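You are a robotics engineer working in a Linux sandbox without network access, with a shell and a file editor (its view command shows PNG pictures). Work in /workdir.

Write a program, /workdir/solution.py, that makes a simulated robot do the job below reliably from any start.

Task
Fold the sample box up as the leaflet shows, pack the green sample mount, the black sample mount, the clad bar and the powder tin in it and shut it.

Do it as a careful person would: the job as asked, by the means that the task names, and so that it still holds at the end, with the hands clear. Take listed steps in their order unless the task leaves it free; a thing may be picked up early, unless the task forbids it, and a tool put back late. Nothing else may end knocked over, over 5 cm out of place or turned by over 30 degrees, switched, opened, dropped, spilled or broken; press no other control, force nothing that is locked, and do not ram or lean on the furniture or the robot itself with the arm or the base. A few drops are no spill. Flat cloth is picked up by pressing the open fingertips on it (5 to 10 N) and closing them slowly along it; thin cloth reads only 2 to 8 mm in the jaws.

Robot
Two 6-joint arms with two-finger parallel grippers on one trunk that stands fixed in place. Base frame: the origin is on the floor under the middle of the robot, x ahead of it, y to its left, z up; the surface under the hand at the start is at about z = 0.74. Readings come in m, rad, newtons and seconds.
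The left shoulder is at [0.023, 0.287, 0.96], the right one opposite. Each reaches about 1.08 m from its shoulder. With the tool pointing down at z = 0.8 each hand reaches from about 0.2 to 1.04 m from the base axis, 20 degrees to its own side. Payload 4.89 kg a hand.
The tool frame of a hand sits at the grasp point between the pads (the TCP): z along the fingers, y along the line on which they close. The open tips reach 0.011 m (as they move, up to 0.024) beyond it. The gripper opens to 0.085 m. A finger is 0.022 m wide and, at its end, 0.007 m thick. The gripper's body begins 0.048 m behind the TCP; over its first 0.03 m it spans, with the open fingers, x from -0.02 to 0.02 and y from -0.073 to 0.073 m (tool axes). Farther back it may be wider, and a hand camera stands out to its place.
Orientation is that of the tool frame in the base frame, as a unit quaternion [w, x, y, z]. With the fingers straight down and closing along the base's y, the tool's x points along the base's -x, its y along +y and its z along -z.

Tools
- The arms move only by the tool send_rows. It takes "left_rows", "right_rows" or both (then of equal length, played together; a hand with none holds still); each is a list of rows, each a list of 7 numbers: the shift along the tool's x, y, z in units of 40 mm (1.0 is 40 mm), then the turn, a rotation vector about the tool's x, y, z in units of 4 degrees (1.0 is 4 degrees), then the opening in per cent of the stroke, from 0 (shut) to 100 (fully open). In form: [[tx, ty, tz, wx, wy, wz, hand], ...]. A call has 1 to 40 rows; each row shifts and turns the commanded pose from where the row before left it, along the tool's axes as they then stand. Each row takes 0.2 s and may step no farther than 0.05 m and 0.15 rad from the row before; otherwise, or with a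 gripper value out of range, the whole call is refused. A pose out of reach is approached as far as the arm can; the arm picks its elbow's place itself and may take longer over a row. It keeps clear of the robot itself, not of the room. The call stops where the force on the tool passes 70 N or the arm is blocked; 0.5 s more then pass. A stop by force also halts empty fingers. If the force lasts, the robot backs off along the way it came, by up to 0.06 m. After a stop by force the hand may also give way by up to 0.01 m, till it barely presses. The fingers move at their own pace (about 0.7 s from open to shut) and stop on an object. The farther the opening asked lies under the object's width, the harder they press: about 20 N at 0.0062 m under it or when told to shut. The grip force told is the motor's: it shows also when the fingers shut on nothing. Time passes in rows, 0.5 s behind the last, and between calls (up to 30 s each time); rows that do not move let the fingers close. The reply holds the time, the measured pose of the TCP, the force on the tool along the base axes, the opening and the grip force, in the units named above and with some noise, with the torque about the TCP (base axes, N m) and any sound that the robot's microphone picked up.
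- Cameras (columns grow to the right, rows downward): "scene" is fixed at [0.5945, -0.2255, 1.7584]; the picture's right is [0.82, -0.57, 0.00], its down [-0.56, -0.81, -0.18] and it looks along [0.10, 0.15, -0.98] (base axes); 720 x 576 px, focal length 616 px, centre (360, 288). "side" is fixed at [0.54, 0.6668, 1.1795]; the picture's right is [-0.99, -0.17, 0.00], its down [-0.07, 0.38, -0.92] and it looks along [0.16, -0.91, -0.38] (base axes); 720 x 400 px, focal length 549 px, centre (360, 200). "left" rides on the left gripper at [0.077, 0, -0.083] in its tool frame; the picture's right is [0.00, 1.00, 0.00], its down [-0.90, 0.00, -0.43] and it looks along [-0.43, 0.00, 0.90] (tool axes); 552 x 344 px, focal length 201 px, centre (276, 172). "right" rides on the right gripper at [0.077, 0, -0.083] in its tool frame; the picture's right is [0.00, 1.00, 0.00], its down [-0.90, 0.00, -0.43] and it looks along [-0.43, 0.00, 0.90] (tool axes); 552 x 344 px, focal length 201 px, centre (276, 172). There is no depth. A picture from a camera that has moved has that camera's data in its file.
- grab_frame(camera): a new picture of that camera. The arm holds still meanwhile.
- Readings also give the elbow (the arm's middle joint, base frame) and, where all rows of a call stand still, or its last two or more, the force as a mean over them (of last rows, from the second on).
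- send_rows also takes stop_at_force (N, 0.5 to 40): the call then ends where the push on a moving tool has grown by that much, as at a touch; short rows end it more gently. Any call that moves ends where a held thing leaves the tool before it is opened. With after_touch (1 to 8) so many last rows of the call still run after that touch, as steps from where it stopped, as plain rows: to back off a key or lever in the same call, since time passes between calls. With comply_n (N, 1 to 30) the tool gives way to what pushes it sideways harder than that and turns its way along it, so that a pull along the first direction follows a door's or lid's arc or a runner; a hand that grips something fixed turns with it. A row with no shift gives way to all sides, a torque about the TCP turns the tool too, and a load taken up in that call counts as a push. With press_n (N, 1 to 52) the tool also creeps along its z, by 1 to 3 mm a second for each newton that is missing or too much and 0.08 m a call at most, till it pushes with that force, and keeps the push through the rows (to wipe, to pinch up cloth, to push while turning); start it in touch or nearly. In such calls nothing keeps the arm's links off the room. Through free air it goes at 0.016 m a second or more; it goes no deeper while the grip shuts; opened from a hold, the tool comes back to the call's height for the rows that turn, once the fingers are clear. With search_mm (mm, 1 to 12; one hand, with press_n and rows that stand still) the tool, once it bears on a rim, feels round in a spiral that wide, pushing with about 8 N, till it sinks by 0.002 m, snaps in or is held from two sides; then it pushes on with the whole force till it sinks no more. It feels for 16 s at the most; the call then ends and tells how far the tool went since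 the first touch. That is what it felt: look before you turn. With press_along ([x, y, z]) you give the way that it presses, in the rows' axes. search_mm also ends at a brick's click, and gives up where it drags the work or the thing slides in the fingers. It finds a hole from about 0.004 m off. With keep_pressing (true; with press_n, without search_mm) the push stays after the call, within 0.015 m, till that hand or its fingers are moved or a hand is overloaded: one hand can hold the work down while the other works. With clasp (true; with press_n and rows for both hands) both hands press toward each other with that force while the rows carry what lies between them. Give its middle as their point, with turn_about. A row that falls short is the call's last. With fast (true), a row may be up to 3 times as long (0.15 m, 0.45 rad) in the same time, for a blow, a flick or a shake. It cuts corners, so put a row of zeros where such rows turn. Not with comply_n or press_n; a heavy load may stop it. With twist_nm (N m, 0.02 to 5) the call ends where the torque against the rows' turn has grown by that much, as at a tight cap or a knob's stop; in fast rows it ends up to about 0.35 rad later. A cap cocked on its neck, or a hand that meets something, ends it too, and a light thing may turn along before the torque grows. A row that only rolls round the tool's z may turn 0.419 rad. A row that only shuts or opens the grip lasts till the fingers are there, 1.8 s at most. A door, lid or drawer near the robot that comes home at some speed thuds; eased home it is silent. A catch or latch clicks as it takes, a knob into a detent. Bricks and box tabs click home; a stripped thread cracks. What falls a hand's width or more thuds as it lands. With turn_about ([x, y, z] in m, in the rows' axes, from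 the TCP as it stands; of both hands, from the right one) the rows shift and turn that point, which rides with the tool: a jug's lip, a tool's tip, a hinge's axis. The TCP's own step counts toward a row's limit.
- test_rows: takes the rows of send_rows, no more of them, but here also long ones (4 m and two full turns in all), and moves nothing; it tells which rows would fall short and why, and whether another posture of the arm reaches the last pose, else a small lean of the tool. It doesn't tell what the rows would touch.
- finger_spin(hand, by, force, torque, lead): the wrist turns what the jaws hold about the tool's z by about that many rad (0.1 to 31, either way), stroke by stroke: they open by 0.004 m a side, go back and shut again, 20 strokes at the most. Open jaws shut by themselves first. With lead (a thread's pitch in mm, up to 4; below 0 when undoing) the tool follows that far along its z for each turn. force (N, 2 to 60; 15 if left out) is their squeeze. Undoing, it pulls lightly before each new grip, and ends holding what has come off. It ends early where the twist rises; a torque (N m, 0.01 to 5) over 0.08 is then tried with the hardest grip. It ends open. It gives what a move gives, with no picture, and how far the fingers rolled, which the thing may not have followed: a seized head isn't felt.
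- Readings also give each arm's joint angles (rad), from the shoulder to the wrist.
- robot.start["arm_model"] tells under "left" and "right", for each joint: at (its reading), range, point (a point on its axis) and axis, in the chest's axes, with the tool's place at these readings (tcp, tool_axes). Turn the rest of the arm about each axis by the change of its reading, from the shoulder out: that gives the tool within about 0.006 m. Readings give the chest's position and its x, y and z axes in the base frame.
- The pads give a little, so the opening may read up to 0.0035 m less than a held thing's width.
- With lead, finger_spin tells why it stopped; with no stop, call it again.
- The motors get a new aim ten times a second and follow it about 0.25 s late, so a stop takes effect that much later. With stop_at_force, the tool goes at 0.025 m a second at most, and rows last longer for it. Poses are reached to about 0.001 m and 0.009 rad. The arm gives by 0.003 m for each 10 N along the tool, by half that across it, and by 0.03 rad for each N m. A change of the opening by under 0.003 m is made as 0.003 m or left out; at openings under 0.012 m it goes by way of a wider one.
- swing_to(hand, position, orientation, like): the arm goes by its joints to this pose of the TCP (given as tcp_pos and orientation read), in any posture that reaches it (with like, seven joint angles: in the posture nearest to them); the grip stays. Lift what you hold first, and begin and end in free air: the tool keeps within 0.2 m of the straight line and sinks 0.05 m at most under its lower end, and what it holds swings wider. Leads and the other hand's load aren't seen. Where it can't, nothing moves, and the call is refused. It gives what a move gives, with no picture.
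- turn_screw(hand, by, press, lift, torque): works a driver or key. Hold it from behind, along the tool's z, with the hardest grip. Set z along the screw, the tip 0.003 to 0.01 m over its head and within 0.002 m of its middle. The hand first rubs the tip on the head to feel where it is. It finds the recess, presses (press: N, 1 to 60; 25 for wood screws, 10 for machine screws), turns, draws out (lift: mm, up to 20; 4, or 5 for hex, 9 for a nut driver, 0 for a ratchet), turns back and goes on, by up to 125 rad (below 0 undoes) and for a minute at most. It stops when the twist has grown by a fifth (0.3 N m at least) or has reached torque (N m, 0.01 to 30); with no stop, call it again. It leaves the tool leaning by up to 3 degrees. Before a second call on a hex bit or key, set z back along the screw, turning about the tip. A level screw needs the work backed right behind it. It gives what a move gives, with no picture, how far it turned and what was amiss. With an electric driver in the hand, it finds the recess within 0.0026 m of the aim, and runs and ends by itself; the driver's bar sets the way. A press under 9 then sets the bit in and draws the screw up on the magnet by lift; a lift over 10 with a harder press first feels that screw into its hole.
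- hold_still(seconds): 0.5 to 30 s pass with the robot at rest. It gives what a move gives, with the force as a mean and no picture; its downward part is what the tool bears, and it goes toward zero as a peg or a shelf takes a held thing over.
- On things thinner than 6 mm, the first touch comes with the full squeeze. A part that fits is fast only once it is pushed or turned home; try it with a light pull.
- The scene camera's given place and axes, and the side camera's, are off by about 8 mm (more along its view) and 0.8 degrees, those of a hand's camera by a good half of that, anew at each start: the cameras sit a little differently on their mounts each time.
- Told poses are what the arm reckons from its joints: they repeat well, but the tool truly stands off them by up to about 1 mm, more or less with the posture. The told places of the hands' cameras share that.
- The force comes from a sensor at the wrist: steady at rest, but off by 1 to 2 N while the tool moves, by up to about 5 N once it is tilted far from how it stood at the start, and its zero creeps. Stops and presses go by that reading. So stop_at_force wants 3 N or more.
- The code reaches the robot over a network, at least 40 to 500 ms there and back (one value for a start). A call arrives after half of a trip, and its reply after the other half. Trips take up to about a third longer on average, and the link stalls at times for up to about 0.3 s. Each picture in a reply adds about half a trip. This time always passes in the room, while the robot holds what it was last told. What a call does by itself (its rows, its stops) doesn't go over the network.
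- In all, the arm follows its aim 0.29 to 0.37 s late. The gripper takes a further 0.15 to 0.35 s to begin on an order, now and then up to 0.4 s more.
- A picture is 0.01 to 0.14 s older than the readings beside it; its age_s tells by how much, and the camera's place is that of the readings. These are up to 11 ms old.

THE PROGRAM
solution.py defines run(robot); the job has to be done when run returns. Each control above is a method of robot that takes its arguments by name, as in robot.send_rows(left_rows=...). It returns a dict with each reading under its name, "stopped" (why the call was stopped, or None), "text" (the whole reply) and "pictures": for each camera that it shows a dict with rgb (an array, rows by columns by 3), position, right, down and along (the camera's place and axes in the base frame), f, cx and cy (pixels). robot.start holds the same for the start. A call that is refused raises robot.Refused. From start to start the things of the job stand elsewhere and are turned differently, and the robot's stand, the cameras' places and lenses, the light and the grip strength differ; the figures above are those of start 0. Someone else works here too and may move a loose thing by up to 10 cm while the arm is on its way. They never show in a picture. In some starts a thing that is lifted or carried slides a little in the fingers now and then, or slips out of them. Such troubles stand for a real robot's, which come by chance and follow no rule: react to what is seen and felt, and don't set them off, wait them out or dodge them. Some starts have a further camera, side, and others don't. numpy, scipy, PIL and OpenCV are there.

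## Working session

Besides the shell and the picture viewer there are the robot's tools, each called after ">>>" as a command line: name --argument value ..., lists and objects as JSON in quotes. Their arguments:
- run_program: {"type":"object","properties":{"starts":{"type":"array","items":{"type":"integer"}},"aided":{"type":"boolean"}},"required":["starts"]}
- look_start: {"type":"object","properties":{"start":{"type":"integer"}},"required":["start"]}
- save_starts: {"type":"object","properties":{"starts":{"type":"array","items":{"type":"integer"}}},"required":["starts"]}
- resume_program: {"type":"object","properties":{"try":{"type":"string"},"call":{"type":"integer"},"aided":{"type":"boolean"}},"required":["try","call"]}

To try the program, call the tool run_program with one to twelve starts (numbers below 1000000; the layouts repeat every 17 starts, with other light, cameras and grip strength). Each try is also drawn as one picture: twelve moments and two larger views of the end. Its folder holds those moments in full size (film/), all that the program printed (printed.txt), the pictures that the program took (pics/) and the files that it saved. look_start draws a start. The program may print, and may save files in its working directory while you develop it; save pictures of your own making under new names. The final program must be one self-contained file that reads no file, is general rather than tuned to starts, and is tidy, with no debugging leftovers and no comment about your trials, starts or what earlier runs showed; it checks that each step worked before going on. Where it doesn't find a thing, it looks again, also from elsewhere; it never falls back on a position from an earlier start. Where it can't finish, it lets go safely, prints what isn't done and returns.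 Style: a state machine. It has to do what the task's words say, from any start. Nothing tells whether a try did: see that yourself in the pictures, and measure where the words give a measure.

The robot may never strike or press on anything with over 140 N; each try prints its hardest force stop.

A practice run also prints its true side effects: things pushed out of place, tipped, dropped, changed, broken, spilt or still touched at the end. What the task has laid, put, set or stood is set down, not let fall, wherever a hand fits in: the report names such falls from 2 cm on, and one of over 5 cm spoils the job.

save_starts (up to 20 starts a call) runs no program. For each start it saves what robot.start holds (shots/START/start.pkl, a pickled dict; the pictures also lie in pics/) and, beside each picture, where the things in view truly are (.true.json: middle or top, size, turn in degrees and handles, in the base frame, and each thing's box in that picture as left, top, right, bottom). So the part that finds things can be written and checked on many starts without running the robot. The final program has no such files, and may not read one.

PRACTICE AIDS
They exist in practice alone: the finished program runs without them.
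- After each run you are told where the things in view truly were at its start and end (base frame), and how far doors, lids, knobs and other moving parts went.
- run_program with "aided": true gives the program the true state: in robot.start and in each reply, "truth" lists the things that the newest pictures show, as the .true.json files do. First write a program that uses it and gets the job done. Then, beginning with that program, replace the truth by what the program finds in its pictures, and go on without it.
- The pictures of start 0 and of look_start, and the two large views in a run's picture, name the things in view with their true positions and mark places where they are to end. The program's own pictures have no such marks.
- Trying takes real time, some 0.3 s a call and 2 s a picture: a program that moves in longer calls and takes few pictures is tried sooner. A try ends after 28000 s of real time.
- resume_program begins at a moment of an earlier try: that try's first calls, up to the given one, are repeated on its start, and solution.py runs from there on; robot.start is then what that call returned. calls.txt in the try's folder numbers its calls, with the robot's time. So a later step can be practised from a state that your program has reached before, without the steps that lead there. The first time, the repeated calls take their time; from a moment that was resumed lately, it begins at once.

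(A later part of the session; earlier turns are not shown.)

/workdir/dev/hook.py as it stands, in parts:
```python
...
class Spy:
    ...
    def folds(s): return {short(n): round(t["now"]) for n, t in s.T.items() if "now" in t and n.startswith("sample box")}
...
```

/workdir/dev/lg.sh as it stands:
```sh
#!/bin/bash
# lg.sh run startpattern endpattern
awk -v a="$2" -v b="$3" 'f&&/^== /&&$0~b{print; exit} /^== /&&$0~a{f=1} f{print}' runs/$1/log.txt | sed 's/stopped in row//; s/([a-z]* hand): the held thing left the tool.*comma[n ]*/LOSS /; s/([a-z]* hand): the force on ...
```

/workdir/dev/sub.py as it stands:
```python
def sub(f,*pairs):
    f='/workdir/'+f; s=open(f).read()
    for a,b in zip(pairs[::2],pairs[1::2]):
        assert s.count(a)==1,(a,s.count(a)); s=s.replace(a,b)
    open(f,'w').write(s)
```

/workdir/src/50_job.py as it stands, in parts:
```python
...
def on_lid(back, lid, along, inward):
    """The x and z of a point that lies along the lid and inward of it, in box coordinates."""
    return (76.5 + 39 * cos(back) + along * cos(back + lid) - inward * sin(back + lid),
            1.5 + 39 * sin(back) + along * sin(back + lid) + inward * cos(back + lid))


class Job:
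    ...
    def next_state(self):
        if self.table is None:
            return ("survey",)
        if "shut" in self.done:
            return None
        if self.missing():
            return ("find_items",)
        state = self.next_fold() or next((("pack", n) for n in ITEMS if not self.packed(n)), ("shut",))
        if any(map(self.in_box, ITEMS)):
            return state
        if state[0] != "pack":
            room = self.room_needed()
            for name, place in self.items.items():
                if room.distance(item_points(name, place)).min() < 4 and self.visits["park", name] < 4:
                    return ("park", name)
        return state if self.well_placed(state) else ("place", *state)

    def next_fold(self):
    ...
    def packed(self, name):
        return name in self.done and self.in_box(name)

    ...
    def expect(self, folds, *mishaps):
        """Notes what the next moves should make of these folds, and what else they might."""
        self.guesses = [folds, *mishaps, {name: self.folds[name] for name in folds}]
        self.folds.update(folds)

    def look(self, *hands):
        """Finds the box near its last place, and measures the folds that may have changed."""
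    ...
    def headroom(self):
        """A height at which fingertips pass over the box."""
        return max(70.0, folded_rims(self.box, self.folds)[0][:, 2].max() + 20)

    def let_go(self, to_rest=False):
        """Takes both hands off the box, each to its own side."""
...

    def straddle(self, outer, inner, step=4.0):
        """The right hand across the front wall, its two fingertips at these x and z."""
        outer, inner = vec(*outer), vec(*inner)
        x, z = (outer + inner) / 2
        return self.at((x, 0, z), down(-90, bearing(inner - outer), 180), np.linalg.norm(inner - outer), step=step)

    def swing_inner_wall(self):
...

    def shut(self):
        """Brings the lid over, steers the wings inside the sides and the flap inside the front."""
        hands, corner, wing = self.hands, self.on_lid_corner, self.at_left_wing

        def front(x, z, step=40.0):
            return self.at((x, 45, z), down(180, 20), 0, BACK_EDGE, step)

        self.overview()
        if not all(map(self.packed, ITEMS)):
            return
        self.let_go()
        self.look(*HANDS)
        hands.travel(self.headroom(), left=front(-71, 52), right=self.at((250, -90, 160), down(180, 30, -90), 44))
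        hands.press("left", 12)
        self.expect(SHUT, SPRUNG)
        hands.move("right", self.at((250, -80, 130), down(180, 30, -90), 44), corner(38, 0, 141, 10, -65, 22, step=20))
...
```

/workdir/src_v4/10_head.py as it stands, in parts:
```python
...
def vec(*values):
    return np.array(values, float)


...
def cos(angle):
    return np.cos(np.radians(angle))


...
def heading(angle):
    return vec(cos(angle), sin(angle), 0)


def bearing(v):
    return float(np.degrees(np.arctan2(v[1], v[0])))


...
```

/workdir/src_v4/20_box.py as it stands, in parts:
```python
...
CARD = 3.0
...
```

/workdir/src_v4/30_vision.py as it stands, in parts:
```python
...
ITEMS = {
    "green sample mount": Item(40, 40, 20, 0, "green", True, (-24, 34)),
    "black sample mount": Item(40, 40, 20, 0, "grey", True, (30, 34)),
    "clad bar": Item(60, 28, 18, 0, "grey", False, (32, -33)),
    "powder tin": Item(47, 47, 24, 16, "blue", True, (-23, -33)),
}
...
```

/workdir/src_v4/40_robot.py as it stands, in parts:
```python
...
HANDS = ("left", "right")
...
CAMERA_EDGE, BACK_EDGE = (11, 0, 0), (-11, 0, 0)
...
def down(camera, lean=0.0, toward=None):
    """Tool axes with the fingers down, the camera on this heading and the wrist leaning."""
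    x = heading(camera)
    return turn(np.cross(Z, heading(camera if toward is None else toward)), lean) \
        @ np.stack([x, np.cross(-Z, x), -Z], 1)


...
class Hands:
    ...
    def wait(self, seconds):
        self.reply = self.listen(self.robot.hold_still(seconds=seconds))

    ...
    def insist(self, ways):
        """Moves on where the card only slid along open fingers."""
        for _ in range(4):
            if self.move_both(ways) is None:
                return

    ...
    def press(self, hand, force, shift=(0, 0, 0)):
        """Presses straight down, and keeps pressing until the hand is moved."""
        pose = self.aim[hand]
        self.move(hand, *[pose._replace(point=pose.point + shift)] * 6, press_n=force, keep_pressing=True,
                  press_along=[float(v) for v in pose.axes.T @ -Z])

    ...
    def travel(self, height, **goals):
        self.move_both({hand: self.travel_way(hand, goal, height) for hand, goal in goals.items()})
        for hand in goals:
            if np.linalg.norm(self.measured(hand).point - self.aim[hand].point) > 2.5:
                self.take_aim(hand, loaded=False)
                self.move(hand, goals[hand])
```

View /workdir/runs/049_start25/film.png

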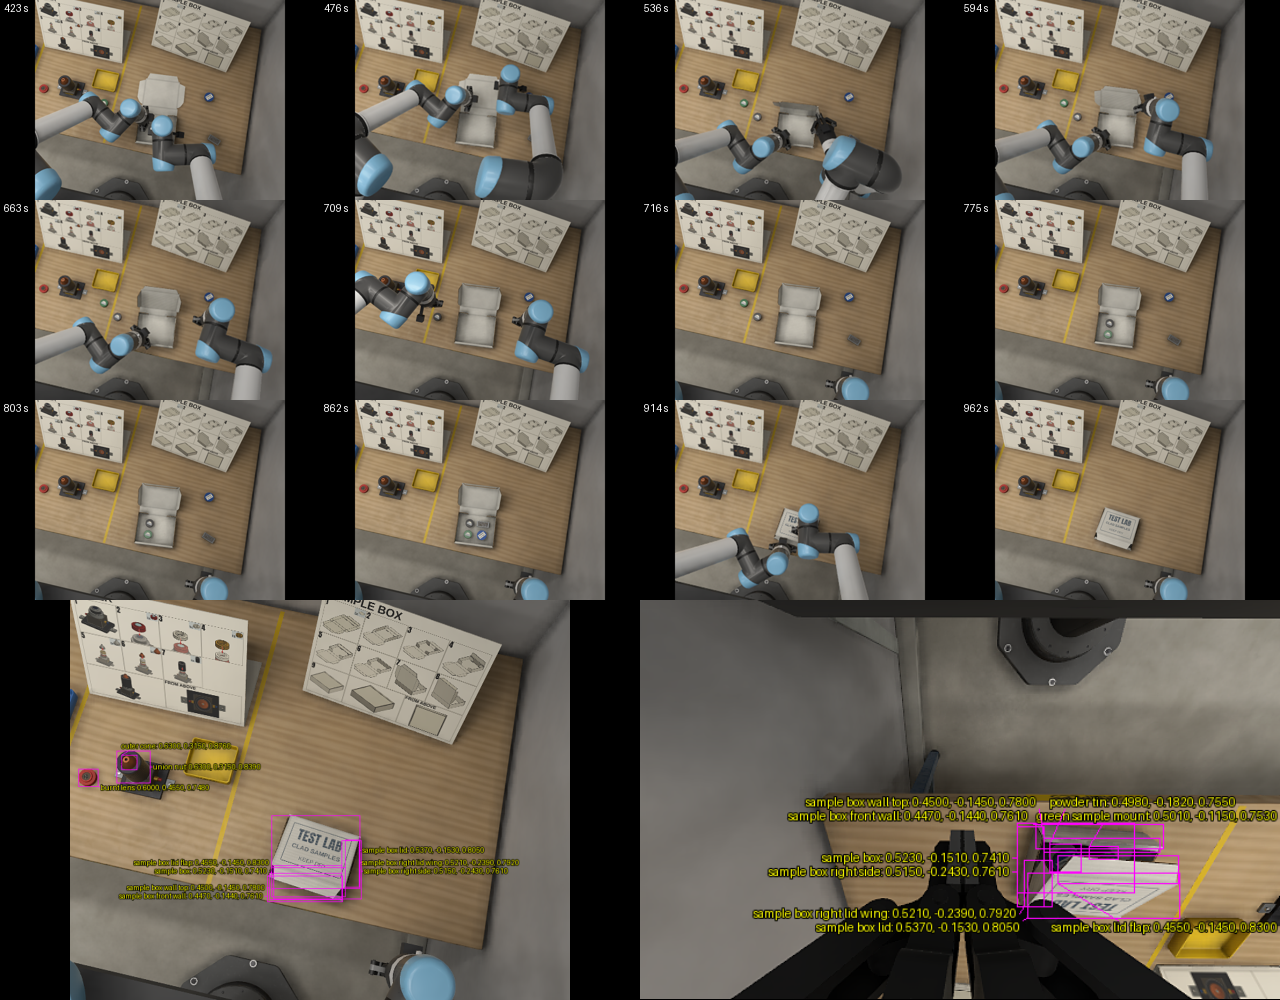

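```bash
cd /workdir && sed -n 1,235p src/30_vision.py; dev/lg.sh 045_start25 "shut" "zzz" | tail -16; cat dev/t13.py | head -30
```

```text
# ---------------------------------------------------------------- pictures

class View:
    """A picture with its camera. `error` is how the camera sits off its told place and axes."""

    def __init__(self, camera, picture, error, blockers=()):
        self.camera = camera
        self.rgb = np.asarray(picture["rgb"], np.float32)
        self.focal = picture["f"]
        self.centre = vec(picture["cx"], picture["cy"]) - 0.5
        self.told_eye = from_base(picture["position"])
        self.told_axes = Rotation.from_matrix(
            np.stack([picture["right"], picture["down"], picture["along"]], 1)).as_matrix()
        self.correct(error)
        self.covered = self.cover(blockers)
        self.wood = self.wood_colour()
        self.shades = (self.rgb / self.wood @ [[-0.5, 0.5, -0.3], [-0.5, 0.5, -0.3], [1, -1, 0]]).astype(np.float32)

    def wood_colour(self):
        colours = cv2.GaussianBlur(self.rgb, (0, 0), 1.0)[::3, ::3].reshape(-1, 3) + 1
        red, green, blue = colours.T
        warmth = np.log(red / blue)
        likely = (warmth > 0.15) & (warmth < 1.3) & (green > 0.6 * red) & (green < 1.1 * red) & (red > 50)
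        likely &= green ** 2 < 1.35 * red * blue
        if likely.sum() < 100:
            return vec(170, 130, 90)
        return np.median(colours[likely & (warmth > np.percentile(warmth[likely], 90) - 0.2)], 0)

    def cover(self, balls):
        """1 where one of the robot's balls is in the picture."""
        rows, columns = np.mgrid[:self.rgb.shape[0]:4, :self.rgb.shape[1]:4] + 1.5
        rays = unit(self.rays(np.stack([columns, rows], -1)))
        covered = np.zeros(rows.shape, np.float32)
        for *middle, radius in balls:
            offset = middle - self.eye
            if offset @ offset > radius ** 2:
                covered[rays @ offset > np.sqrt(offset @ offset - radius ** 2)] = 1
        return cv2.resize(covered, self.rgb.shape[1::-1])

    def rays(self, pixels):
        flat = (pixels - self.centre) / self.focal
        return np.concatenate([flat, np.ones_like(flat[..., :1])], -1) @ self.axes.T

    def correct(self, error):
        self.eye = self.told_eye + self.told_axes @ error[:3]
        self.axes = self.told_axes @ Rotation.from_rotvec(np.radians(error[3:6])).as_matrix()

    def pixels(self, points):
        local = (points - self.eye) @ self.axes
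        return self.centre + self.focal * local[..., :2] / np.maximum(local[..., 2:], 1.0)

    def shows(self, points, margin=3):
        """Which points lie in the picture and are not behind the robot."""
        pixels = self.pixels(points)
        seen = ((pixels > margin) & (pixels < vec(*self.rgb.shape[1::-1]) - 1 - margin)).all(-1)
        return seen & (self.sample(self.covered, pixels) < 0.5)

    @staticmethod
    def sample(image, pixels):
        count = pixels.size // 2
        grid = np.zeros((count // 1024 + 1, 1024, 2), np.float32)
        grid.reshape(-1, 2)[:count] = pixels.reshape(-1, 2)
        values = cv2.remap(image, grid, None, cv2.INTER_LINEAR, borderMode=cv2.BORDER_REPLICATE)
        return values.reshape(-1, *image.shape[2:])[:count].reshape(pixels.shape[:-1] + image.shape[2:])

    def at(self, image, points):
        return self.sample(image, self.pixels(points))

    @cached_property
    def colours(self):
        """How much each pixel is of each colour, from 0 to 1, judged against the wood."""
        soft = cv2.GaussianBlur(self.rgb, (0, 0), 0.7)
        red, green, blue = np.log((soft + 3) / (self.wood + 3)).astype(np.float32).transpose(2, 0, 1)
        cool = ramp(blue - red, 0.1, 0.3)
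        dark = 1 - ramp(np.exp(green), 0.36, 0.54)
        found = {"blue": ramp(blue - red, 0.55, 0.8) * ramp(blue - green, 0.32, 0.46),
                 "green": ramp(2 * green - red - blue, -0.03, 0.06) * ramp(green - red, 0.17, 0.25),
                 "yellow": ramp(green - blue, 0.25, 0.45) * ramp(red - blue, 0.25, 0.45)}
        found["grey"] = np.maximum(cool, dark) * (1 - found["blue"]) * (1 - found["green"])
        found["wood"] = (1 - ramp(np.abs(blue - red), 0.15, 0.35)) * (1 - found["green"]) * (1 - dark)
        found["light"] = np.exp(green)
        return found

    def drops(self, kinds, pixels, normals, offsets):
        """How steeply each kind of shade falls at these offsets along the normals."""
        along = normals[:, ::-1] * (1, -1)
        line = pixels[:, None] + normals[:, None] * offsets[None, :, None]
        falls = sum(self.sample(self.shades, line - 0.9 * normals[:, None] + s * along[:, None])
                    - self.sample(self.shades, line + 0.9 * normals[:, None] + s * along[:, None])
                    for s in (-1.2, 0, 1.2)) / 3
        return falls[np.arange(len(kinds)), :, kinds]


WHITE_ENDS, WHITE_BEGINS, DARK_ENDS = range(3)
Edges = namedtuple("Edges", "view index face kind pixel normal")


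def expected_edges(view, place, folds):
    """The edges that the card's rims should make in the view. A cut shows as a dark band."""
    middles, axes = folded_rims(place, folds)
    sight = view.eye - middles
    distance = np.linalg.norm(sight, axis=1)
    facing = np.einsum("ni,ni->n", axes[:, :, 2], sight) / distance
    along, out = (np.einsum("nij,nj->ni", axes, way) for way in (RIM_ALONG, RIM_OUT))
    band = RIM_CUT & (CARD * np.einsum("ni,ni->n", out, sight) / distance ** 2 * view.focal > 1.6)
    own = whiteness(np.sign(facing) * axes[:, 2, 2])
    parts = []
    for face in (np.sign(facing) * CARD / 2, -np.sign(facing) * CARD / 2):
        points = middles + axes[:, :, 2] * face[:, None]
        pixels = view.pixels(points)
        tangents = view.pixels(points + along) - pixels + 1e-9
        normals = unit(tangents)[:, ::-1] * (1, -1) * np.maximum(view.focal / distance, 1)[:, None]
        outward = out - axes[:, :, 2] * (np.sign(facing) * band)[:, None] * 5
        normals *= np.sign(np.einsum("ni,ni->n", normals, view.pixels(points + outward / 5) - pixels))[:, None]
        beyond = card_between(place, folds, view.eye, view.eye + view.rays(pixels + 2.5 * normals) * 3000.0)
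        if not parts:
            step = own - np.where(band | RIM_SLOT, 0, beyond)
            kind = np.where(step > 0, WHITE_ENDS, WHITE_BEGINS)
            keep = (np.abs(facing) > 0.12) & ((step > 0.45) | (step < -0.45) & RIM_CUT)
        else:
            kind = np.where(beyond > 0.6, WHITE_BEGINS, DARK_ENDS)
            keep = band & (middles[:, 2] > 10)
        keep &= view.shows(points) & (np.linalg.norm(tangents, axis=1) * distance > 0.35 * view.focal)
        keep[keep] = card_between(place, folds, view.eye, (points + (points - middles + out) / 5)[keep]) == 0
        parts.append([np.flatnonzero(keep), face[keep], kind[keep], pixels[keep], normals[keep]])
    return Edges(view, *map(np.concatenate, zip(*parts)))


def find_edges(expected, reach):
    """Of the expected edges those that the picture shows nearby, each where it is."""
    view, index, face, kind, pixels, normals = expected
    offsets = np.arange(-reach - 0.5, reach + 0.6, 0.5)
    drop = view.drops(kind, pixels, normals, offsets)
    best = 1 + np.argmax((drop * (1 - 0.4 * (offsets / reach) ** 2))[:, 1:-1], 1)
    a, b, c = (drop[np.arange(len(best)), best + k] for k in (-1, 0, 1))
    shift = offsets[best] + 0.25 * np.clip((c - a) / np.maximum(2 * b - a - c, 1e-6), -2, 2)
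    found = pixels + normals * shift[:, None]
    return Edges(view, *(values[b > 0.08] for values in (index, face, kind, found, normals)))


def edge_misses(edges, place, folds):
    """By how many pixels (close up: mm) the modelled rims miss the edges found."""
    points, axes = folded_rims(place, folds)
    return np.concatenate([
        np.einsum("ni,ni->n", e.normal / (e.normal ** 2).sum(1)[:, None], e.pixel - e.view.pixels(
            points[e.index] + axes[e.index, :, 2] * e.face[:, None])) for e in edges])


def settle(misses, values, prior, spread, scale, robust=True):
    """Robust least squares under a Gaussian prior: the values, and how well each is known."""
    for _ in range(4):
        base = misses(values)
        slopes = np.stack([(misses(values + 0.02 * e) - base) / 0.02 for e in np.eye(len(values))], 1)
        weights = 1 / (1 + robust * (base / scale) ** 2) ** 2 / scale ** 2
        normal = (slopes.T * weights) @ slopes + np.diag(1 / spread ** 2)
        values = values - np.linalg.solve(
            normal, (slopes.T * weights) @ base + (values - prior) / spread ** 2)
    return values, np.sqrt(np.diag(np.linalg.inv(normal)))


Fit = namedtuple("Fit", "place folds match doubt")


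def fit_box(views, place, folds, loose=(), reaches=(8, 4, 2.5)):
    """Fits the box's place and its loose folds to the views. `match` is the share of rim found."""
    def unpack(values):
        return Place(*values[:3]), {**folds, **dict(zip(loose, values[3:]))}

    values = prior = vec(*place, *[folds[name] for name in loose])
    spread = vec(30, 30, 10, *[4.0] * len(loose))
    for reach in reaches:
        expected = [expected_edges(view, *unpack(values)) for view in views]
        edges = [find_edges(e, reach) for e in expected]
        values, doubt = settle(lambda v: edge_misses(edges, *unpack(v)), values, prior, spread,
                               reach / 3)
    hits = np.abs(edge_misses(edges, *unpack(values))) < 1.3
    return Fit(*unpack(values), hits.sum() / max(60, sum(len(e.index) for e in expected)), doubt[:3].max())


def calibrate(views, places):
    """From views of the flat blank: its place, how each camera sits off, and the worst match.

    The blank is first found in each view by itself. The cameras' errors are then what makes
    these findings agree, given that the arms tell their poses a little off, too.
    """
    cameras = sorted({view.camera for view in views})
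    spreads = {camera: vec(8, 8, 16, 0.8, 0.8, 0.8) if camera == "scene" else vec(3, 3, 5, 0.5, 0.5, 0.5)
               for camera in cameras}
    seen_from, matches = [], []
    for view, place in zip(views, places):
        def misses(error):
            view.correct(error)
            return edge_misses([edges], place, FLAT)

        error = np.zeros(6)
        for reach in (12, 8, 5, 2.5):
            view.correct(error)
            expected = expected_edges(view, place, FLAT)
            edges = find_edges(expected, reach)
            error, _ = settle(misses, error, np.zeros(6), 3 * spreads[view.camera], reach / 3)
        matches.append((np.abs(misses(error)) < 1.0).sum() / max(60, len(expected.index)))
        seen_from.append((place.from_table(view.eye), place.axes.T @ view.axes))

    def disagreement(values):
        out = []
        for view, (eye, axes) in zip(views, seen_from):
            view.correct(values[3:].reshape(-1, 6)[cameras.index(view.camera)])
            box = Place(*values[:3])
            tilt = view.axes @ (box.axes @ axes).T
            shift = box.origin - view.eye + tilt @ box.axes @ eye
            out += [shift / 0.6, np.degrees(Rotation.from_matrix(tilt).as_rotvec()) / 0.2]
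        return np.concatenate(out)

    prior = vec(*places[0], *np.zeros(6 * len(cameras)))
    spread = np.concatenate([(30, 30, 10)] + [spreads[camera] for camera in cameras])
    values, _ = settle(disagreement, prior, prior, spread, 1.0, robust=False)
    sound = min(matches) > 0.6 and np.abs(disagreement(values)).max() < 4 \
        and np.abs((values - prior) / spread).max() < 4.5
    return Place(*values[:3]), dict(zip(cameras, values[3:].reshape(-1, 6))), sound


def table_grid(step, z, x=(250, 1300), y=(-800, 500)):
    xs, ys = np.arange(*x, step, dtype=float), np.arange(*y, step, dtype=float)
    return np.stack(np.broadcast_arrays(xs[:, None], ys[None], z), -1)


def spots_round(middle, reach, step):
    return table_grid(step, 0, *[(c - reach, c + reach + step / 2) for c in middle[:2]]).reshape(-1, 3)


def folded_outlines(place, folds):
    return [PANELS[name].outline @ axes.T + shift
            for name, (axes, shift) in panel_frames(place, folds).items()]

#384 838s  |l [-37.3 120.5 54. ] e[0.1 0.4 0.4] F[0 0 0] o0.0 |r [-30. -66.9 77.4] e[-0.4 0.1 0.9] F[0 -1 0] o43.7 lw:86 rw:86
#385 842s  |l [-91.  45.4 47.3] e[-0.7 0.3 0. ] F[2 1 0] o0.0 |r [-30.3 -44.9 76.6] e[-0.7 0.1 0. ] F[1 0 0] o0.0 
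#386 844s  |l [-75.1 45.8 47.5] e[-0.8 0.8 0.3] F[1 0 0] o0.0 lf:101
#387 846s  |r [-33.6 -45.2 62.7] e[-0. -0.1 1.2] F[2 0 3] o0.0 l:78 lf:110
#388 848s  |l [-100.6  45.3  52.5] e[-0.3 0.3 0.2] F[2 1 0] o0.0 lf:96
#389 850s s |r [-42.6 -44.6 37.4] e[-0.6 0.4 1.2] F[2 0 2] o0.0 l:92
#390 858s wait |l [-100.7  45.2  52.4] e[-0.4 0.3 0.1] F[3 1 -1] o0.0 |r [-42.7 -44.6 36.6] e[-0.6 0.4 0.4] F[1 0 1] o0.0 
#391 860s  |r [-43.1 -44.5 47.7] e[-0.9 0.5 -0.5] F[0 0 -1] o0.0 
#392 862s  |l [42.7 200.  90.5] e[-0.  0.4 0.5] F[0 1 -1] o0.0 |r [16. -199.5  90.2] e[-1.4 0.2 0.2] F[1 0 -1] o0.0 
   look#395 match 0.71 doubt 0.07 moved [-3.3  0.9] -1.5 miss [ 0.  -0.3] 0.1 bw 90/45 l 92/92 fl 56/None lw 72/87 rw 85/87
== after #395 next None box [ 511.  -143.3    2.1] cpu 69 true rfe:90 iw:88 wt:91 f
#396 870s  |l [40.3 200.1 90.4] e[-0.2 0. -0.3] F[0 0 -1] o0.0 
#397 871s  |r [24.5 -199.8  90.1] e[0.2 0. -0.5] F[1 0 -1] o0.0 
#398 875s  |l [-161.6 549.3 234.5] e[-0.5 -0.2 -1.3] F[1 0 0] o0.0 |r [-206.9 -207.7 236.9] e[2.1 1.4 1.1] F[0 0 -1] o0.0 
#399 876s  |r [-208.9 -209.4 235.4] e[-0.2 -0.1 -0.4] F[0 0 0] o0.0 
!! The box is folded, packed and shut.
exec(open('/workdir/dev/v.py').read())
# per picture with items#: true score near the truth, best false score elsewhere
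import re
def report(tag,v,T,F,tr,wide):
    I=ItemFinder(v,T,F); P={n:Place(tr[n]['centre'][0]*1000,tr[n]['centre'][1]*1000,tr[n]['yaw']) for n in ITEMS if n in tr}; out=[]
    for n,p in P.items():
        if I.in_sight(item_points(n,p)[-24:]).mean()<0.9 or (not wide and np.linalg.norm((p.origin-v.eye)[:2])>130): continue
        f,s=I.locate(n,spots_round(p,9,3)); out.append(f"{n[:2]}{'*' if np.abs(T.from_table(p.origin)).max()<80 else ''} {s:.2f}/{np.linalg.norm(f.origin-p.origin):.0f}")
    if wide:
        sp=table_grid(4,0,(400,950),(-540,330)).reshape(-1,3)
        for p in P.values(): sp=sp[np.linalg.norm(sp-p.origin,axis=1)>30]
        sc={}; loc=I.locate
        def L(n,s):
            r=loc(n,s); sc[n]=max(sc.get(n,(0,(0,0))),(r[1],tuple(r[0]))); return r
        I.locate=L; t0=time.time(); I.search(ITEMS,sp)
        out+=['| false']+[f"{n[:2]} {s:.2f}@{p[0]:.0f},{p[1]:.0f}" for n,(s,p) in sc.items() if s>0.25]+[f'{time.time()-t0:.1f}s']
    print(tag,*out)
for run in sys.argv[1:]:
    if run.isdigit():
        i=int(run); v=startview(i,'scene'); T=fit_box([v],search_box(v,FLAT,trueplace(i),30,trueplace(i).yaw+np.arange(-3,4,3)),FLAT).place
        e=calibrate([v],[T]); 
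        def mis(er):
            v.correct(er); return edge_misses([ed],trueplace(i),FLAT)
        er=np.zeros(6)
        for r in (16,12,8,5,2.5):
            v.correct(er); ed=find_edges(expected_edges(v,trueplace(i),FLAT),r); er,_=settle(mis,er,np.zeros(6),vec(8,8,16,.8,.8,.8),r/3)
        v.correct(er); report(f's{i}',v,trueplace(i),FLAT,truth(i),True); continue
    last=None
    for l in open(f'runs/{run}/log.txt'):
        m=re.match(r'   items#(\d+) (\w+)',l)
```

```bash
cd /workdir && python3 - <<'E'
exec(open('dev/sub.py').read())
sub('src/50_job.py',
'''    def straddle(self, outer, inner, step=4.0):
        """The right hand across the front wall, its two fingertips at these x and z."""
        outer, inner = vec(*outer), vec(*inner)
        x, z = (outer + inner) / 2
        return self.at((x, 0, z), down(-90, bearing(inner - outer), 180), np.linalg.norm(inner - outer), step=step)
''',
'''    def straddle(self, front, back, step=4.0, y=0.0):
        """The right hand across a fold, its two fingertips at these x and z."""
        span, (x, z) = vec(*back) - front, (vec(*back) + front) / 2
        return self.at((x, y, z), down(-90, bearing(span), 180), np.linalg.norm(span), step=step)
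''',
'''    def shut(self):
''',
'''    def at_front_wall(self, x, z, step=40.0):
        return self.at((x, 45, z), down(180, 20), 0, BACK_EDGE, step)

    def squeeze_flap(self):
        """Tips the lid forward and squeezes the flap against it, so that the flap stays square."""
        hands = self.hands

        def over(back, lid, behind, above, step):
            x, z = vec(*on_lid(back, lid, 143, 0)) + (behind, above)
            return self.straddle((x - 84, z), (x, z), step, -25)

        def at(flap, slack=0.0):
            tool = max(130, flap + 8)
            tip = 32 * heading(flap) + 18 * heading(tool)
            span = (tip[1] + CARD / 2) / -cos(tool)
            tips = (tip + heading(tool - 90) * by for by in (min(slack, 84 - span), -span))
            return self.straddle(*(on_lid(90, 25, 143 + u, w) for u, w, _ in tips), 4, -25)

        self.let_go()
        self.look(*HANDS)
        back, lid = self.folds["back wall"], self.folds["lid"]
        hands.travel(self.headroom(), left=self.at_front_wall(-71, 52), right=over(back, lid, 16, 55, 40))
        hands.press("left", 15)
        self.expect({"flap": 92.0, "lid": 22.0, "back wall": 52.0})
        forward = [over(angle, lid, 2, -18, 8) for angle in np.linspace(back, 85 - lid, 4)]
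        hands.insist({"right": [over(back, lid, 16, -18, 15), *forward, at(65, 20)]})
        for flap in range(65, 170, 20):
            hands.insist({"right": [at(flap)] * 2})
        hands.wait(7)
        hands.insist({"right": [at(flap, 10) for flap in (165, 145, 125, 105, 85)]})
        hands.insist({"right": [over(70, 20, 2, -18, 8), over(45, 18, 10, -18, 8), over(45, 18, 10, 60, 15)]})
        self.let_go()
        self.look(*HANDS)

    def shut(self):
''',
'''        hands, corner, wing = self.hands, self.on_lid_corner, self.at_left_wing

        def front(x, z, step=40.0):
            return self.at((x, 45, z), down(180, 20), 0, BACK_EDGE, step)

''','''        hands, corner, wing, front = self.hands, self.on_lid_corner, self.at_left_wing, self.at_front_wall
''',
'''        state = self.next_fold() or next((("pack", n) for n in ITEMS if not self.packed(n)), ("shut",))
''','''        last = ("squeeze_flap",) if self.folds["flap"] < 80 else ("shut",)
        state = self.next_fold() or next((("pack", n) for n in ITEMS if not self.packed(n)), last)
''')
E
python3 dev/build.py from=049_start25:393; cat runs/049_start25/calls.txt | sed -n 390,396p; grep -n "def scan_fold" -A22 src/30_vision.py
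```

```text
390 852.6 s send_rows
391 854.6 s send_rows
392 856.6 s send_rows
393 858.1 s send_rows
394 861.6 s send_rows
395 861.8 s grab_frame
396 866.4 s send_rows
270:def scan_fold(views, place, folds, name):
271-    """The angle of one fold at which the modelled rims meet the most edges and miss the fewest."""
272-    def score(angle):
273-        total, trial = 0.0, {**folds, name: angle}
274-        for view in views:
275-            expected = expected_edges(view, place, trial)
276-            misses = edge_misses([find_edges(expected, 3)], place, trial)
277-            total += (1 - ramp(np.abs(misses), 1, 3)).sum() - 0.4 * len(expected.index)
278-        return total - 0.02 * abs(angle - folds[name])
279-
280-    return float(max(range(-45 if name.endswith("ear") else 0, 91 if name.endswith("wing") else 101, 5), key=score))
281-
282-
283-# ---------------------------------------------------------------- the table
284-
285-class Area:
286-    """A part of the table top, which tells how far points are from it."""
287-
288-    STEP = 3.0
289-    GRID = table_grid(STEP, 0, (250, 1300), (-900, 500))
290-
291-    def __init__(self, mask):
292-        self.distances = self.STEP * cv2.distanceTransform(1 - mask.astype(np.uint8), cv2.DIST_L2, 5)
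```

>>> resume_program --try "049_start25" --call 393 --aided true

```text
start 25: the program ran to its end; ended at 1178 s after 120 calls; force stops 0; side effects: none; picture: runs/050_start25/film.png
truly, at the start (base frame, m): sample box middle [0.57, -0.135, 0.741], turned -77.0 degrees; green sample mount middle [0.594, 0.137, 0.75], turned -100.0 degrees; sample box inside top [0.572, -0.134, 0.743], turned -77.0 degrees; black sample mount middle [0.541, 0.054, 0.75], turned -107.0 degrees; clad bar middle [0.534, -0.432, 0.749], turned -110.0 degrees; powder tin middle [0.74, -0.37, 0.752], turned -47.0 degrees; sample box right front ear middle [0.501, -0.265, 0.741], turned to 0.0 degrees (shut 90.0, open 0.0); outer cone middle [0.63, 0.315, 0.876], turned -90.0 degrees; sample box right side middle [0.596, -0.243, 0.741], turned to 0.0 degrees (shut 90.0, open 0.0); union nut middle [0.63, 0.315, 0.839], turned -90.0 degrees; sample box left side middle [0.545, -0.027, 0.741], turned to 0.0 degrees (shut 90.0, open 0.0); sample box left back ear middle [0.638, -0.005, 0.741], turned to 0.0 degrees (shut 90.0, open 0.0); scrap tray middle [0.71, 0.16, 0.752], turned -90.0 degrees; sample box wall top middle [0.454, -0.162, 0.741], turned to 0.0 degrees (shut 90.0, open 0.0); sample box inner wall middle [0.432, -0.167, 0.741], turned to 0.0 degrees (shut 90.0, open 0.0); sample box left front ear middle [0.45, -0.049, 0.741], turned to 0.0 degrees (shut 90.0, open 0.0)
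truly, at the end (base frame, m): sample box middle [0.515, -0.145, 0.741], turned -86.0 degrees; green sample mount middle [0.487, -0.113, 0.753], turned -96.0 degrees; sample box inside top [0.517, -0.145, 0.743], turned -86.0 degrees; black sample mount middle [0.542, -0.11, 0.753], turned -103.0 degrees; clad bar middle [0.549, -0.175, 0.752], turned -86.0 degrees; sample box wall top middle [0.442, -0.15, 0.78], turned to 90.6 degrees (shut 90.0, open 0.0); outer cone middle [0.63, 0.315, 0.876], turned -90.0 degrees; sample box right side middle [0.521, -0.237, 0.761], turned to 89.3 degrees (shut 90.0, open 0.0); sample box front wall middle [0.439, -0.15, 0.761], turned to 89.2 degrees (shut 90.0, open 0.0); sample box right lid wing middle [0.524, -0.232, 0.762], turned to 87.1 degrees (shut 90.0, open 0.0); sample box inner wall middle [0.446, -0.15, 0.761], turned to 88.4 degrees (shut 90.0, open 0.0); union nut middle [0.63, 0.315, 0.839], turned -90.0 degrees; sample box lid flap middle [0.453, -0.149, 0.758], turned to 101.6 degrees (shut 90.0, open 0.0); sample box lid middle [0.52, -0.145, 0.777], turned to 92.3 degrees (shut 90.0, open 0.0); burnt lens middle [0.6, 0.455, 0.748], turned -90.0 degrees; sample box right back ear middle [0.593, -0.21, 0.761], turned to 90.2 degrees (shut 90.0, open 0.0)
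truly, parts that move: sample box right front ear turns from 90 (shut) to 0 (open) degrees: 0 at the start, 0 to 0 on the way, 0 at the end; sample box right side turns from 90 (shut) to 0 (open) degrees: 0 at the start, 0 to 89.3 on the way, 89.3 at the end; sample box left side turns from 90 (shut) to 0 (open) degrees: 0 at the start, 0 to 89.3 on the way, 89.3 at the end; sample box left back ear turns from 90 (shut) to 0 (open) degrees: 0 at the start, 0 to 90.3 on the way, 90.2 at the end; sample box wall top turns from 90 (shut) to 0 (open) degrees: 0 at the start, 0 to 91.2 on the way, 90.6 at the end; sample box inner wall turns from 90 (shut) to 0 (open) degrees: 0 at the start, 0 to 88.4 on the way, 88.4 at the end; sample box left front ear turns from 90 (shut) to 0 (open) degrees: 0 at the start, 0 to 0 on the way, 0 at the end; sample box left lid wing turns from 90 (shut) to 0 (open) degrees: 66.2 at the start, 66.2 to 106.4 on the way, 87.1 at the end
The box is folded, packed and shut.
```

```bash
cd /workdir && cut -c1-200 runs/050_start25/log.txt | sed 's/stopped in row//; s/([a-z]* hand): the held thing left the tool.*comma[n ]*/LOSS /' | awk 'NR<62 || /^==/ || /look#/' | cut -c1-170 | head -100
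```

```text
== after #394 next ('squeeze_flap',) box [ 518.2 -144.6    5.6] cpu 1 true rfe:90 iw:88 wt:91 fw:89 rs:89 lfe:90 bw:35 rbe:90 ls:89 lbe:90 l:20 lw:66 rw:66 lf:65
#395 864s  |l [49.2 198.5 210.8] e[-0.1 -0.6 0.3] F[0 1 -1] o0.0 |r [ 9.8 -199.5 210.1] e[-0.9 -0.6 -0.4] F[-1 -1 -1] o0.0 rfe:90 iw:88 wt:91 fw:89 rs:89 lfe:90 bw:35 rbe
   look#398 match 0.79 doubt 0.11 moved [0.2 0.1] -0.1 miss [-0.6 -0.6] 0.5 bw 38/35
#399 871s  |l [-81.3 43.8 50.1] e[0.1 -1.2 1.9] F[2 1 0] o0.0 |r [162.9 -25.6 198.2] e[-0.7 -0.6 0.9] F[0 0 -1] o83.5 
#400 873s pkp |l [-81.2 43.9 38.5] e[-0. -1.1 -9.8] F[0 4 14] o0.0 
#401 881s  |l F[-1  4 16] |r [0.4 -25.7 143.1] e[-0.5 -0.7 0.9] F[1 -1 -1] o83.5 bw:81 l:37
#402 882s  |l F[ 0  4 15] |r [7.2 -25. 139.2] e[-0.5 -0.  0. ] F[0 -1 -1] o68.8 
#403 884s  |l F[ 0  4 15] |r [11.7 -25. 129.4] e[-0.3 -0.1 1.9] F[0 1 4] o74.4 bw:77 l:42
#404 886s  |l F[ 0  4 15] |r [17.3 -24.7 120.5] e[0.2 0.3 1.8] F[2 0 3] o74.8 bw:85 l:32 lf:104
#405 888s  |l F[ 0  4 15] |r [21.3 -24.9 115.7] e[-0.2 -0.  0.9] F[-1 -3 3] o61.9 l:34 lf:129
#406 890s  |l F[ 0  4 15] |r [25.7 -24.7 120.8] e[-0.1 0.2 0.6] F[1 2 0] o32.4 bw:83 lf:142
#407 891s  |l F[ 0  3 15] |r [33.5 -25.5 123.2] e[0.3 -0.5 -0.2] F[2 0 -2] o12.4 bw:88 l:28 lf:166
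#408 899s wait |l [-81.1 43.6 38.3] e[-0.9 0.5 5. ] F[0 3 15] o0.0 |r [33.4 -25.6 123.2] e[0.2 -0.6 -0.2] F[2 -1 -2] o12.4 
#409 902s  |l F[-1  3 15] |r [7. -25.4 128.9] e[0. -0.4 0. ] F[1 0 -1] o82.0 fw:91 bw:83 l:35 lf:99
#410 908s  |l F[-1  3 15] |r [136.5 -25.9 216.3] e[-0.6 -0.9 0.6] F[0 -1 0] o82.0 l:24
#411 913s  |l [50.2 199.5 213.9] e[1.4 0.4 -3.5] F[0 0 0] o0.0 |r [10.5 -198.9 215.7] e[-0.6 0. -1.7] F[0 0 -1] o0.0 
#412 914s  |l [49.1 199.6 217.9] e[0.1 0.4 0.5] F[0 0 -1] o0.0 
   look#415 match 0.69 doubt 0.11 moved [-0.   0.3] 0.0 miss [-0.6 -0.2] 0.5 fl 67/None l 20/24 bw 49/83
== after #415 next ('squeeze_flap',) box [ 518.4 -144.2    5.5] cpu 6 true rfe:90 iw:88 wt:91 fw:91 rs:89 lfe:90 bw:83 rbe:90 ls:89 lbe:90 l:24 lw:66 rw:66 lf:99
#416 920s  |l [49.3 199.3 227. ] e[0.1 0.2 0.1] F[0 0 -1] o0.0 |r [10.8 -199.2 225.5] e[-0.2 -0.2 -1.4] F[0 0 -1] o0.0 
   look#419 match 0.67 doubt 0.11 moved [ 0.1 -0.2] 0.1 miss [-0.5 -0.5] 0.6 bw 49/83
#420 928s  |l [-81.5 44.3 49.1] e[-0. -0.7 0.9] F[2 1 0] o0.0 |r [125.8 -25.4 219.9] e[0.1 -0.4 -0.4] F[0 0 0] o84.4 fw:89
#421 930s pkp |l [-80.7 44.7 38.8] e[0.5 -0.2 -9.5] F[0 4 14] o0.0 
#422 937s  |l F[ 0  4 15] |r [1.7 -25. 142.2] e[0.7 -0.1 -0.3] F[1 -1 0] o84.4 bw:81 l:36
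#423 938s  |l F[ 1  4 16] |r [8.3 -25.1 139. ] e[0.5 -0.1 -0.2] F[1 -1 -1] o68.8 
#424 940s  |l F[ 0  4 15] |r [12.4 -25.1 126.5] e[0.9 -0.1 -0.3] F[1 -2 -1] o71.6 
#425 942s  |l F[ 0  4 16] |r [17.4 -25.4 118.4] e[0.8 -0.4 0.4] F[1 -2 1] o72.0 lf:101
#426 943s  |l F[ 0  4 15] |r [21.6 -24.7 114.1] e[0.4 0.1 -0.4] F[0 -1 -1] o60.4 fw:91 lf:123
#427 946s  |l F[-1  4 15] |r [26.4 -25.3 120.3] e[0.6 -0.4 0.1] F[2 -1 -2] o32.9 bw:86 l:28 lf:142
#428 947s  |l F[ 0  4 15] |r [34.2 -25. 122.5] e[1. -0. -0.9] F[2 0 -4] o11.2 bw:88 lf:168
#429 955s wait |l [-80.8 44.3 38.5] e[-0.9 0.4 4.9] F[0 4 15] o0.0 |r [34.2 -25.2 122.5] e[1.1 -0.1 -0.9] F[3 0 -3] o11.5 
#430 959s  |l F[-1  3 15] |r [7.3 -25.1 128.2] e[0.3 -0.1 -0.7] F[1 -1 -2] o82.0 bw:83 l:35 lf:101
#431 964s  |l F[-1  3 14] |r [137.4 -26.1 215.6] e[0.3 -1.2 0. ] F[0 0 -1] o81.6 l:24
#432 969s  |l [49.6 199.9 215. ] e[0.4 0.7 -2.4] F[0 0 0] o0.0 |r [11.1 -199.6 215.6] e[0.5 -0.7 -1.8] F[0 -1 -1] o0.0 
#433 970s  |l [49.6 198.6 218.1] e[0. -0.4 0.7] F[1 0 -1] o0.0 
   look#436 match 0.68 doubt 0.12 moved [-0.2 -0.7] -0.3 miss [-0.7 -0.1] 0.3 fl 68/None l 18/24 bw 51/83
== after #436 next ('squeeze_flap',) box [ 518.3 -145.1    5.3] cpu 11 true rfe:90 iw:88 wt:91 fw:91 rs:89 lfe:90 bw:83 rbe:90 ls:89 lbe:90 l:24 lw:66 rw:66 lf:101
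#437 976s  |l [47.9 198.4 227.2] e[-0.7 -0.6 -0. ] F[1 1 -1] o0.0 |r [12.2 -199.3 225. ] e[0.7 -0.3 -2.2] F[0 -1 -1] o0.0 
   look#440 match 0.66 doubt 0.12 moved [0.3 0.2] 0.0 miss [-0.4  0. ] 0.4 bw 51/83
#441 984s  |l [-81.4 44.6 48.3] e[-0.2 -0.2 0. ] F[2 1 0] o0.0 |r [125.9 -25.6 220.1] e[0.7 -0.6 -0.9] F[0 0 -1] o84.4 fw:89
#442 986s pkp |l [-80.4 44.5 38.8] e[0.6 -0.4 -9.6] F[0 4 16] o0.0 
#443 993s  |l F[ 0  4 15] |r [2.3 -25.6 140.4] e[1.2 -0.6 -2.1] F[1 -2 0] o84.4 bw:81 l:36
#444 995s  |l F[ 0  4 15] |r [8.9 -25.4 137.5] e[0.9 -0.5 -1.9] F[1 -1 0] o69.6 
#445 996s  |l F[ 0  4 15] |r [13.5 -25.5 125.2] e[1.7 -0.6 -2.1] F[0 -1 0] o73.6 
#446 999s  |l F[ 0  3 15] |r [18.3 -25.3 115.9] e[1.6 -0.4 -1.9] F[1 1 1] o71.6 bw:83 l:34 lf:106
#447 1000s  |l F[ 0  3 15] |r [23.1 -25.3 112.6] e[1.9 -0.4 -1.7] F[1 -2 1] o59.2 lf:128
#448 1003s  |l F[ 0  3 15] |r [27.1 -25.4 118.6] e[1.3 -0.4 -1.5] F[3 -1 1] o31.2 fw:91 bw:87 l:29 lf:147
#449 1004s  |l F[ 0  3 15] |r [34.4 -25.3 120.5] e[1.1 -0.4 -2.9] F[1 0 -3] o10.8 lf:169
#450 1012s wait |l [-81.  44.1 38.4] e[-1.5 0.5 5.6] F[0 3 15] o0.0 |r [34.3 -25.4 120.6] e[1.1 -0.5 -2.8] F[1 -1 -3] o10.8 
#451 1016s  |l F[ 0  3 14] |r [8.6 -25.6 126.6] e[1.7 -0.7 -2.2] F[1 -1 -2] o81.6 bw:83 l:34 lf:102
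#452 1021s  |l F[-1  3 14] |r [138.3 -24.9 213.4] e[1.2 0. -2.2] F[0 -1 0] o81.6 l:24
#453 1026s  |l [48.9 199.7 215.7] e[0.4 0.4 -1.7] F[0 0 -1] o0.0 |r [12. -199.8 213.9] e[0.6 -0.7 -3.5] F[1 -1 -1] o0.0 
#454 1027s  |r [12.3 -198.7 217. ] e[0.9 0.4 -0.4] F[1 -1 -1] o0.0 
   look#457 match 0.68 doubt 0.11 moved [-0.1 -0.6] -0.2 miss [-0.5 -0.6] 0.1 fl 68/None l 21/24 bw 49/83
== after #457 next ('squeeze_flap',) box [ 518.5 -145.6    5.1] cpu 17 true rfe:90 iw:88 wt:91 fw:91 rs:89 lfe:90 bw:83 rbe:90 ls:89 lbe:90 l:24 lw:66 rw:66 lf:102
#458 1034s  |l [48.4 199.4 225.4] e[0.6 0.1 -1.6] F[0 0 -1] o0.0 |r [12.1 -199.3 226.2] e[-0.1 -0.2 -0.8] F[1 0 0] o0.0 
   look#461 match 0.68 doubt 0.11 moved [-0.3 -0.1] -0.0 miss [-0.8 -0.7] 0.1 bw 49/83
#462 1041s  |l [-83.4 46.1 47.5] e[-1.9 1. -0.7] F[2 1 0] o0.0 |r [126.3 -25.4 220.1] e[0.9 -0.4 0.1] F[0 0 -1] o83.5 fw:89
#463 1043s pkp |l [-83.  46.2 37.8] e[-1.6  1.2 -10.4] F[0 4 14] o0.0 
#464 1049s  |l F[ 0  4 16] |r [1.6 -24.8 142.6] e[0.8 0.1 0.4] F[1 -1 -1] o83.5 bw:81 l:36
#465 1051s  |l F[ 0  4 16] |r [7.7 -24.9 139.6] e[0. -0.  0.4] F[1 -1 -1] o68.8 fw:91
   look#478 match 0.80 doubt 0.11 moved [ 0.2 -0.5] -0.1 miss [-0.5 -0.2] 0.0 fl 104/None l 21/24 bw 48/83
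== after #478 next ('shut',) box [ 518.5 -146.2    5. ] cpu 26 true rfe:90 iw:88 wt:91 fw:91 rs:89 lfe:90 bw:83 rbe:90 ls:89 lbe:90 l:24 lw:66 rw:66 lf:102
   look#482 match 0.82 doubt 0.19 moved [-0.1 -0.4] 0.0 miss [-0.6 -0.5] 0.0 bw 48/83
   look#486 match 0.80 doubt 0.10 moved [0.1 0.4] -0.1 miss [-0.5 -0.1] -0.0 bw 48/83
   look#510 match 0.77 doubt 0.07 moved [-3.5  0.8] -1.4 miss [-0.  -0.4] -0.4 bw 90/91 l 93/92 fl 95/None lw 76/87 rw 85/87
== after #510 next None box [ 515.  -145.4    3.6] cpu 34 true rfe:90 iw:88 wt:91 fw:89 rs:89 lfe:90 bw:91 rbe:90 ls:89 lbe:90 l:92 lw:87 rw:87 lf:102
```

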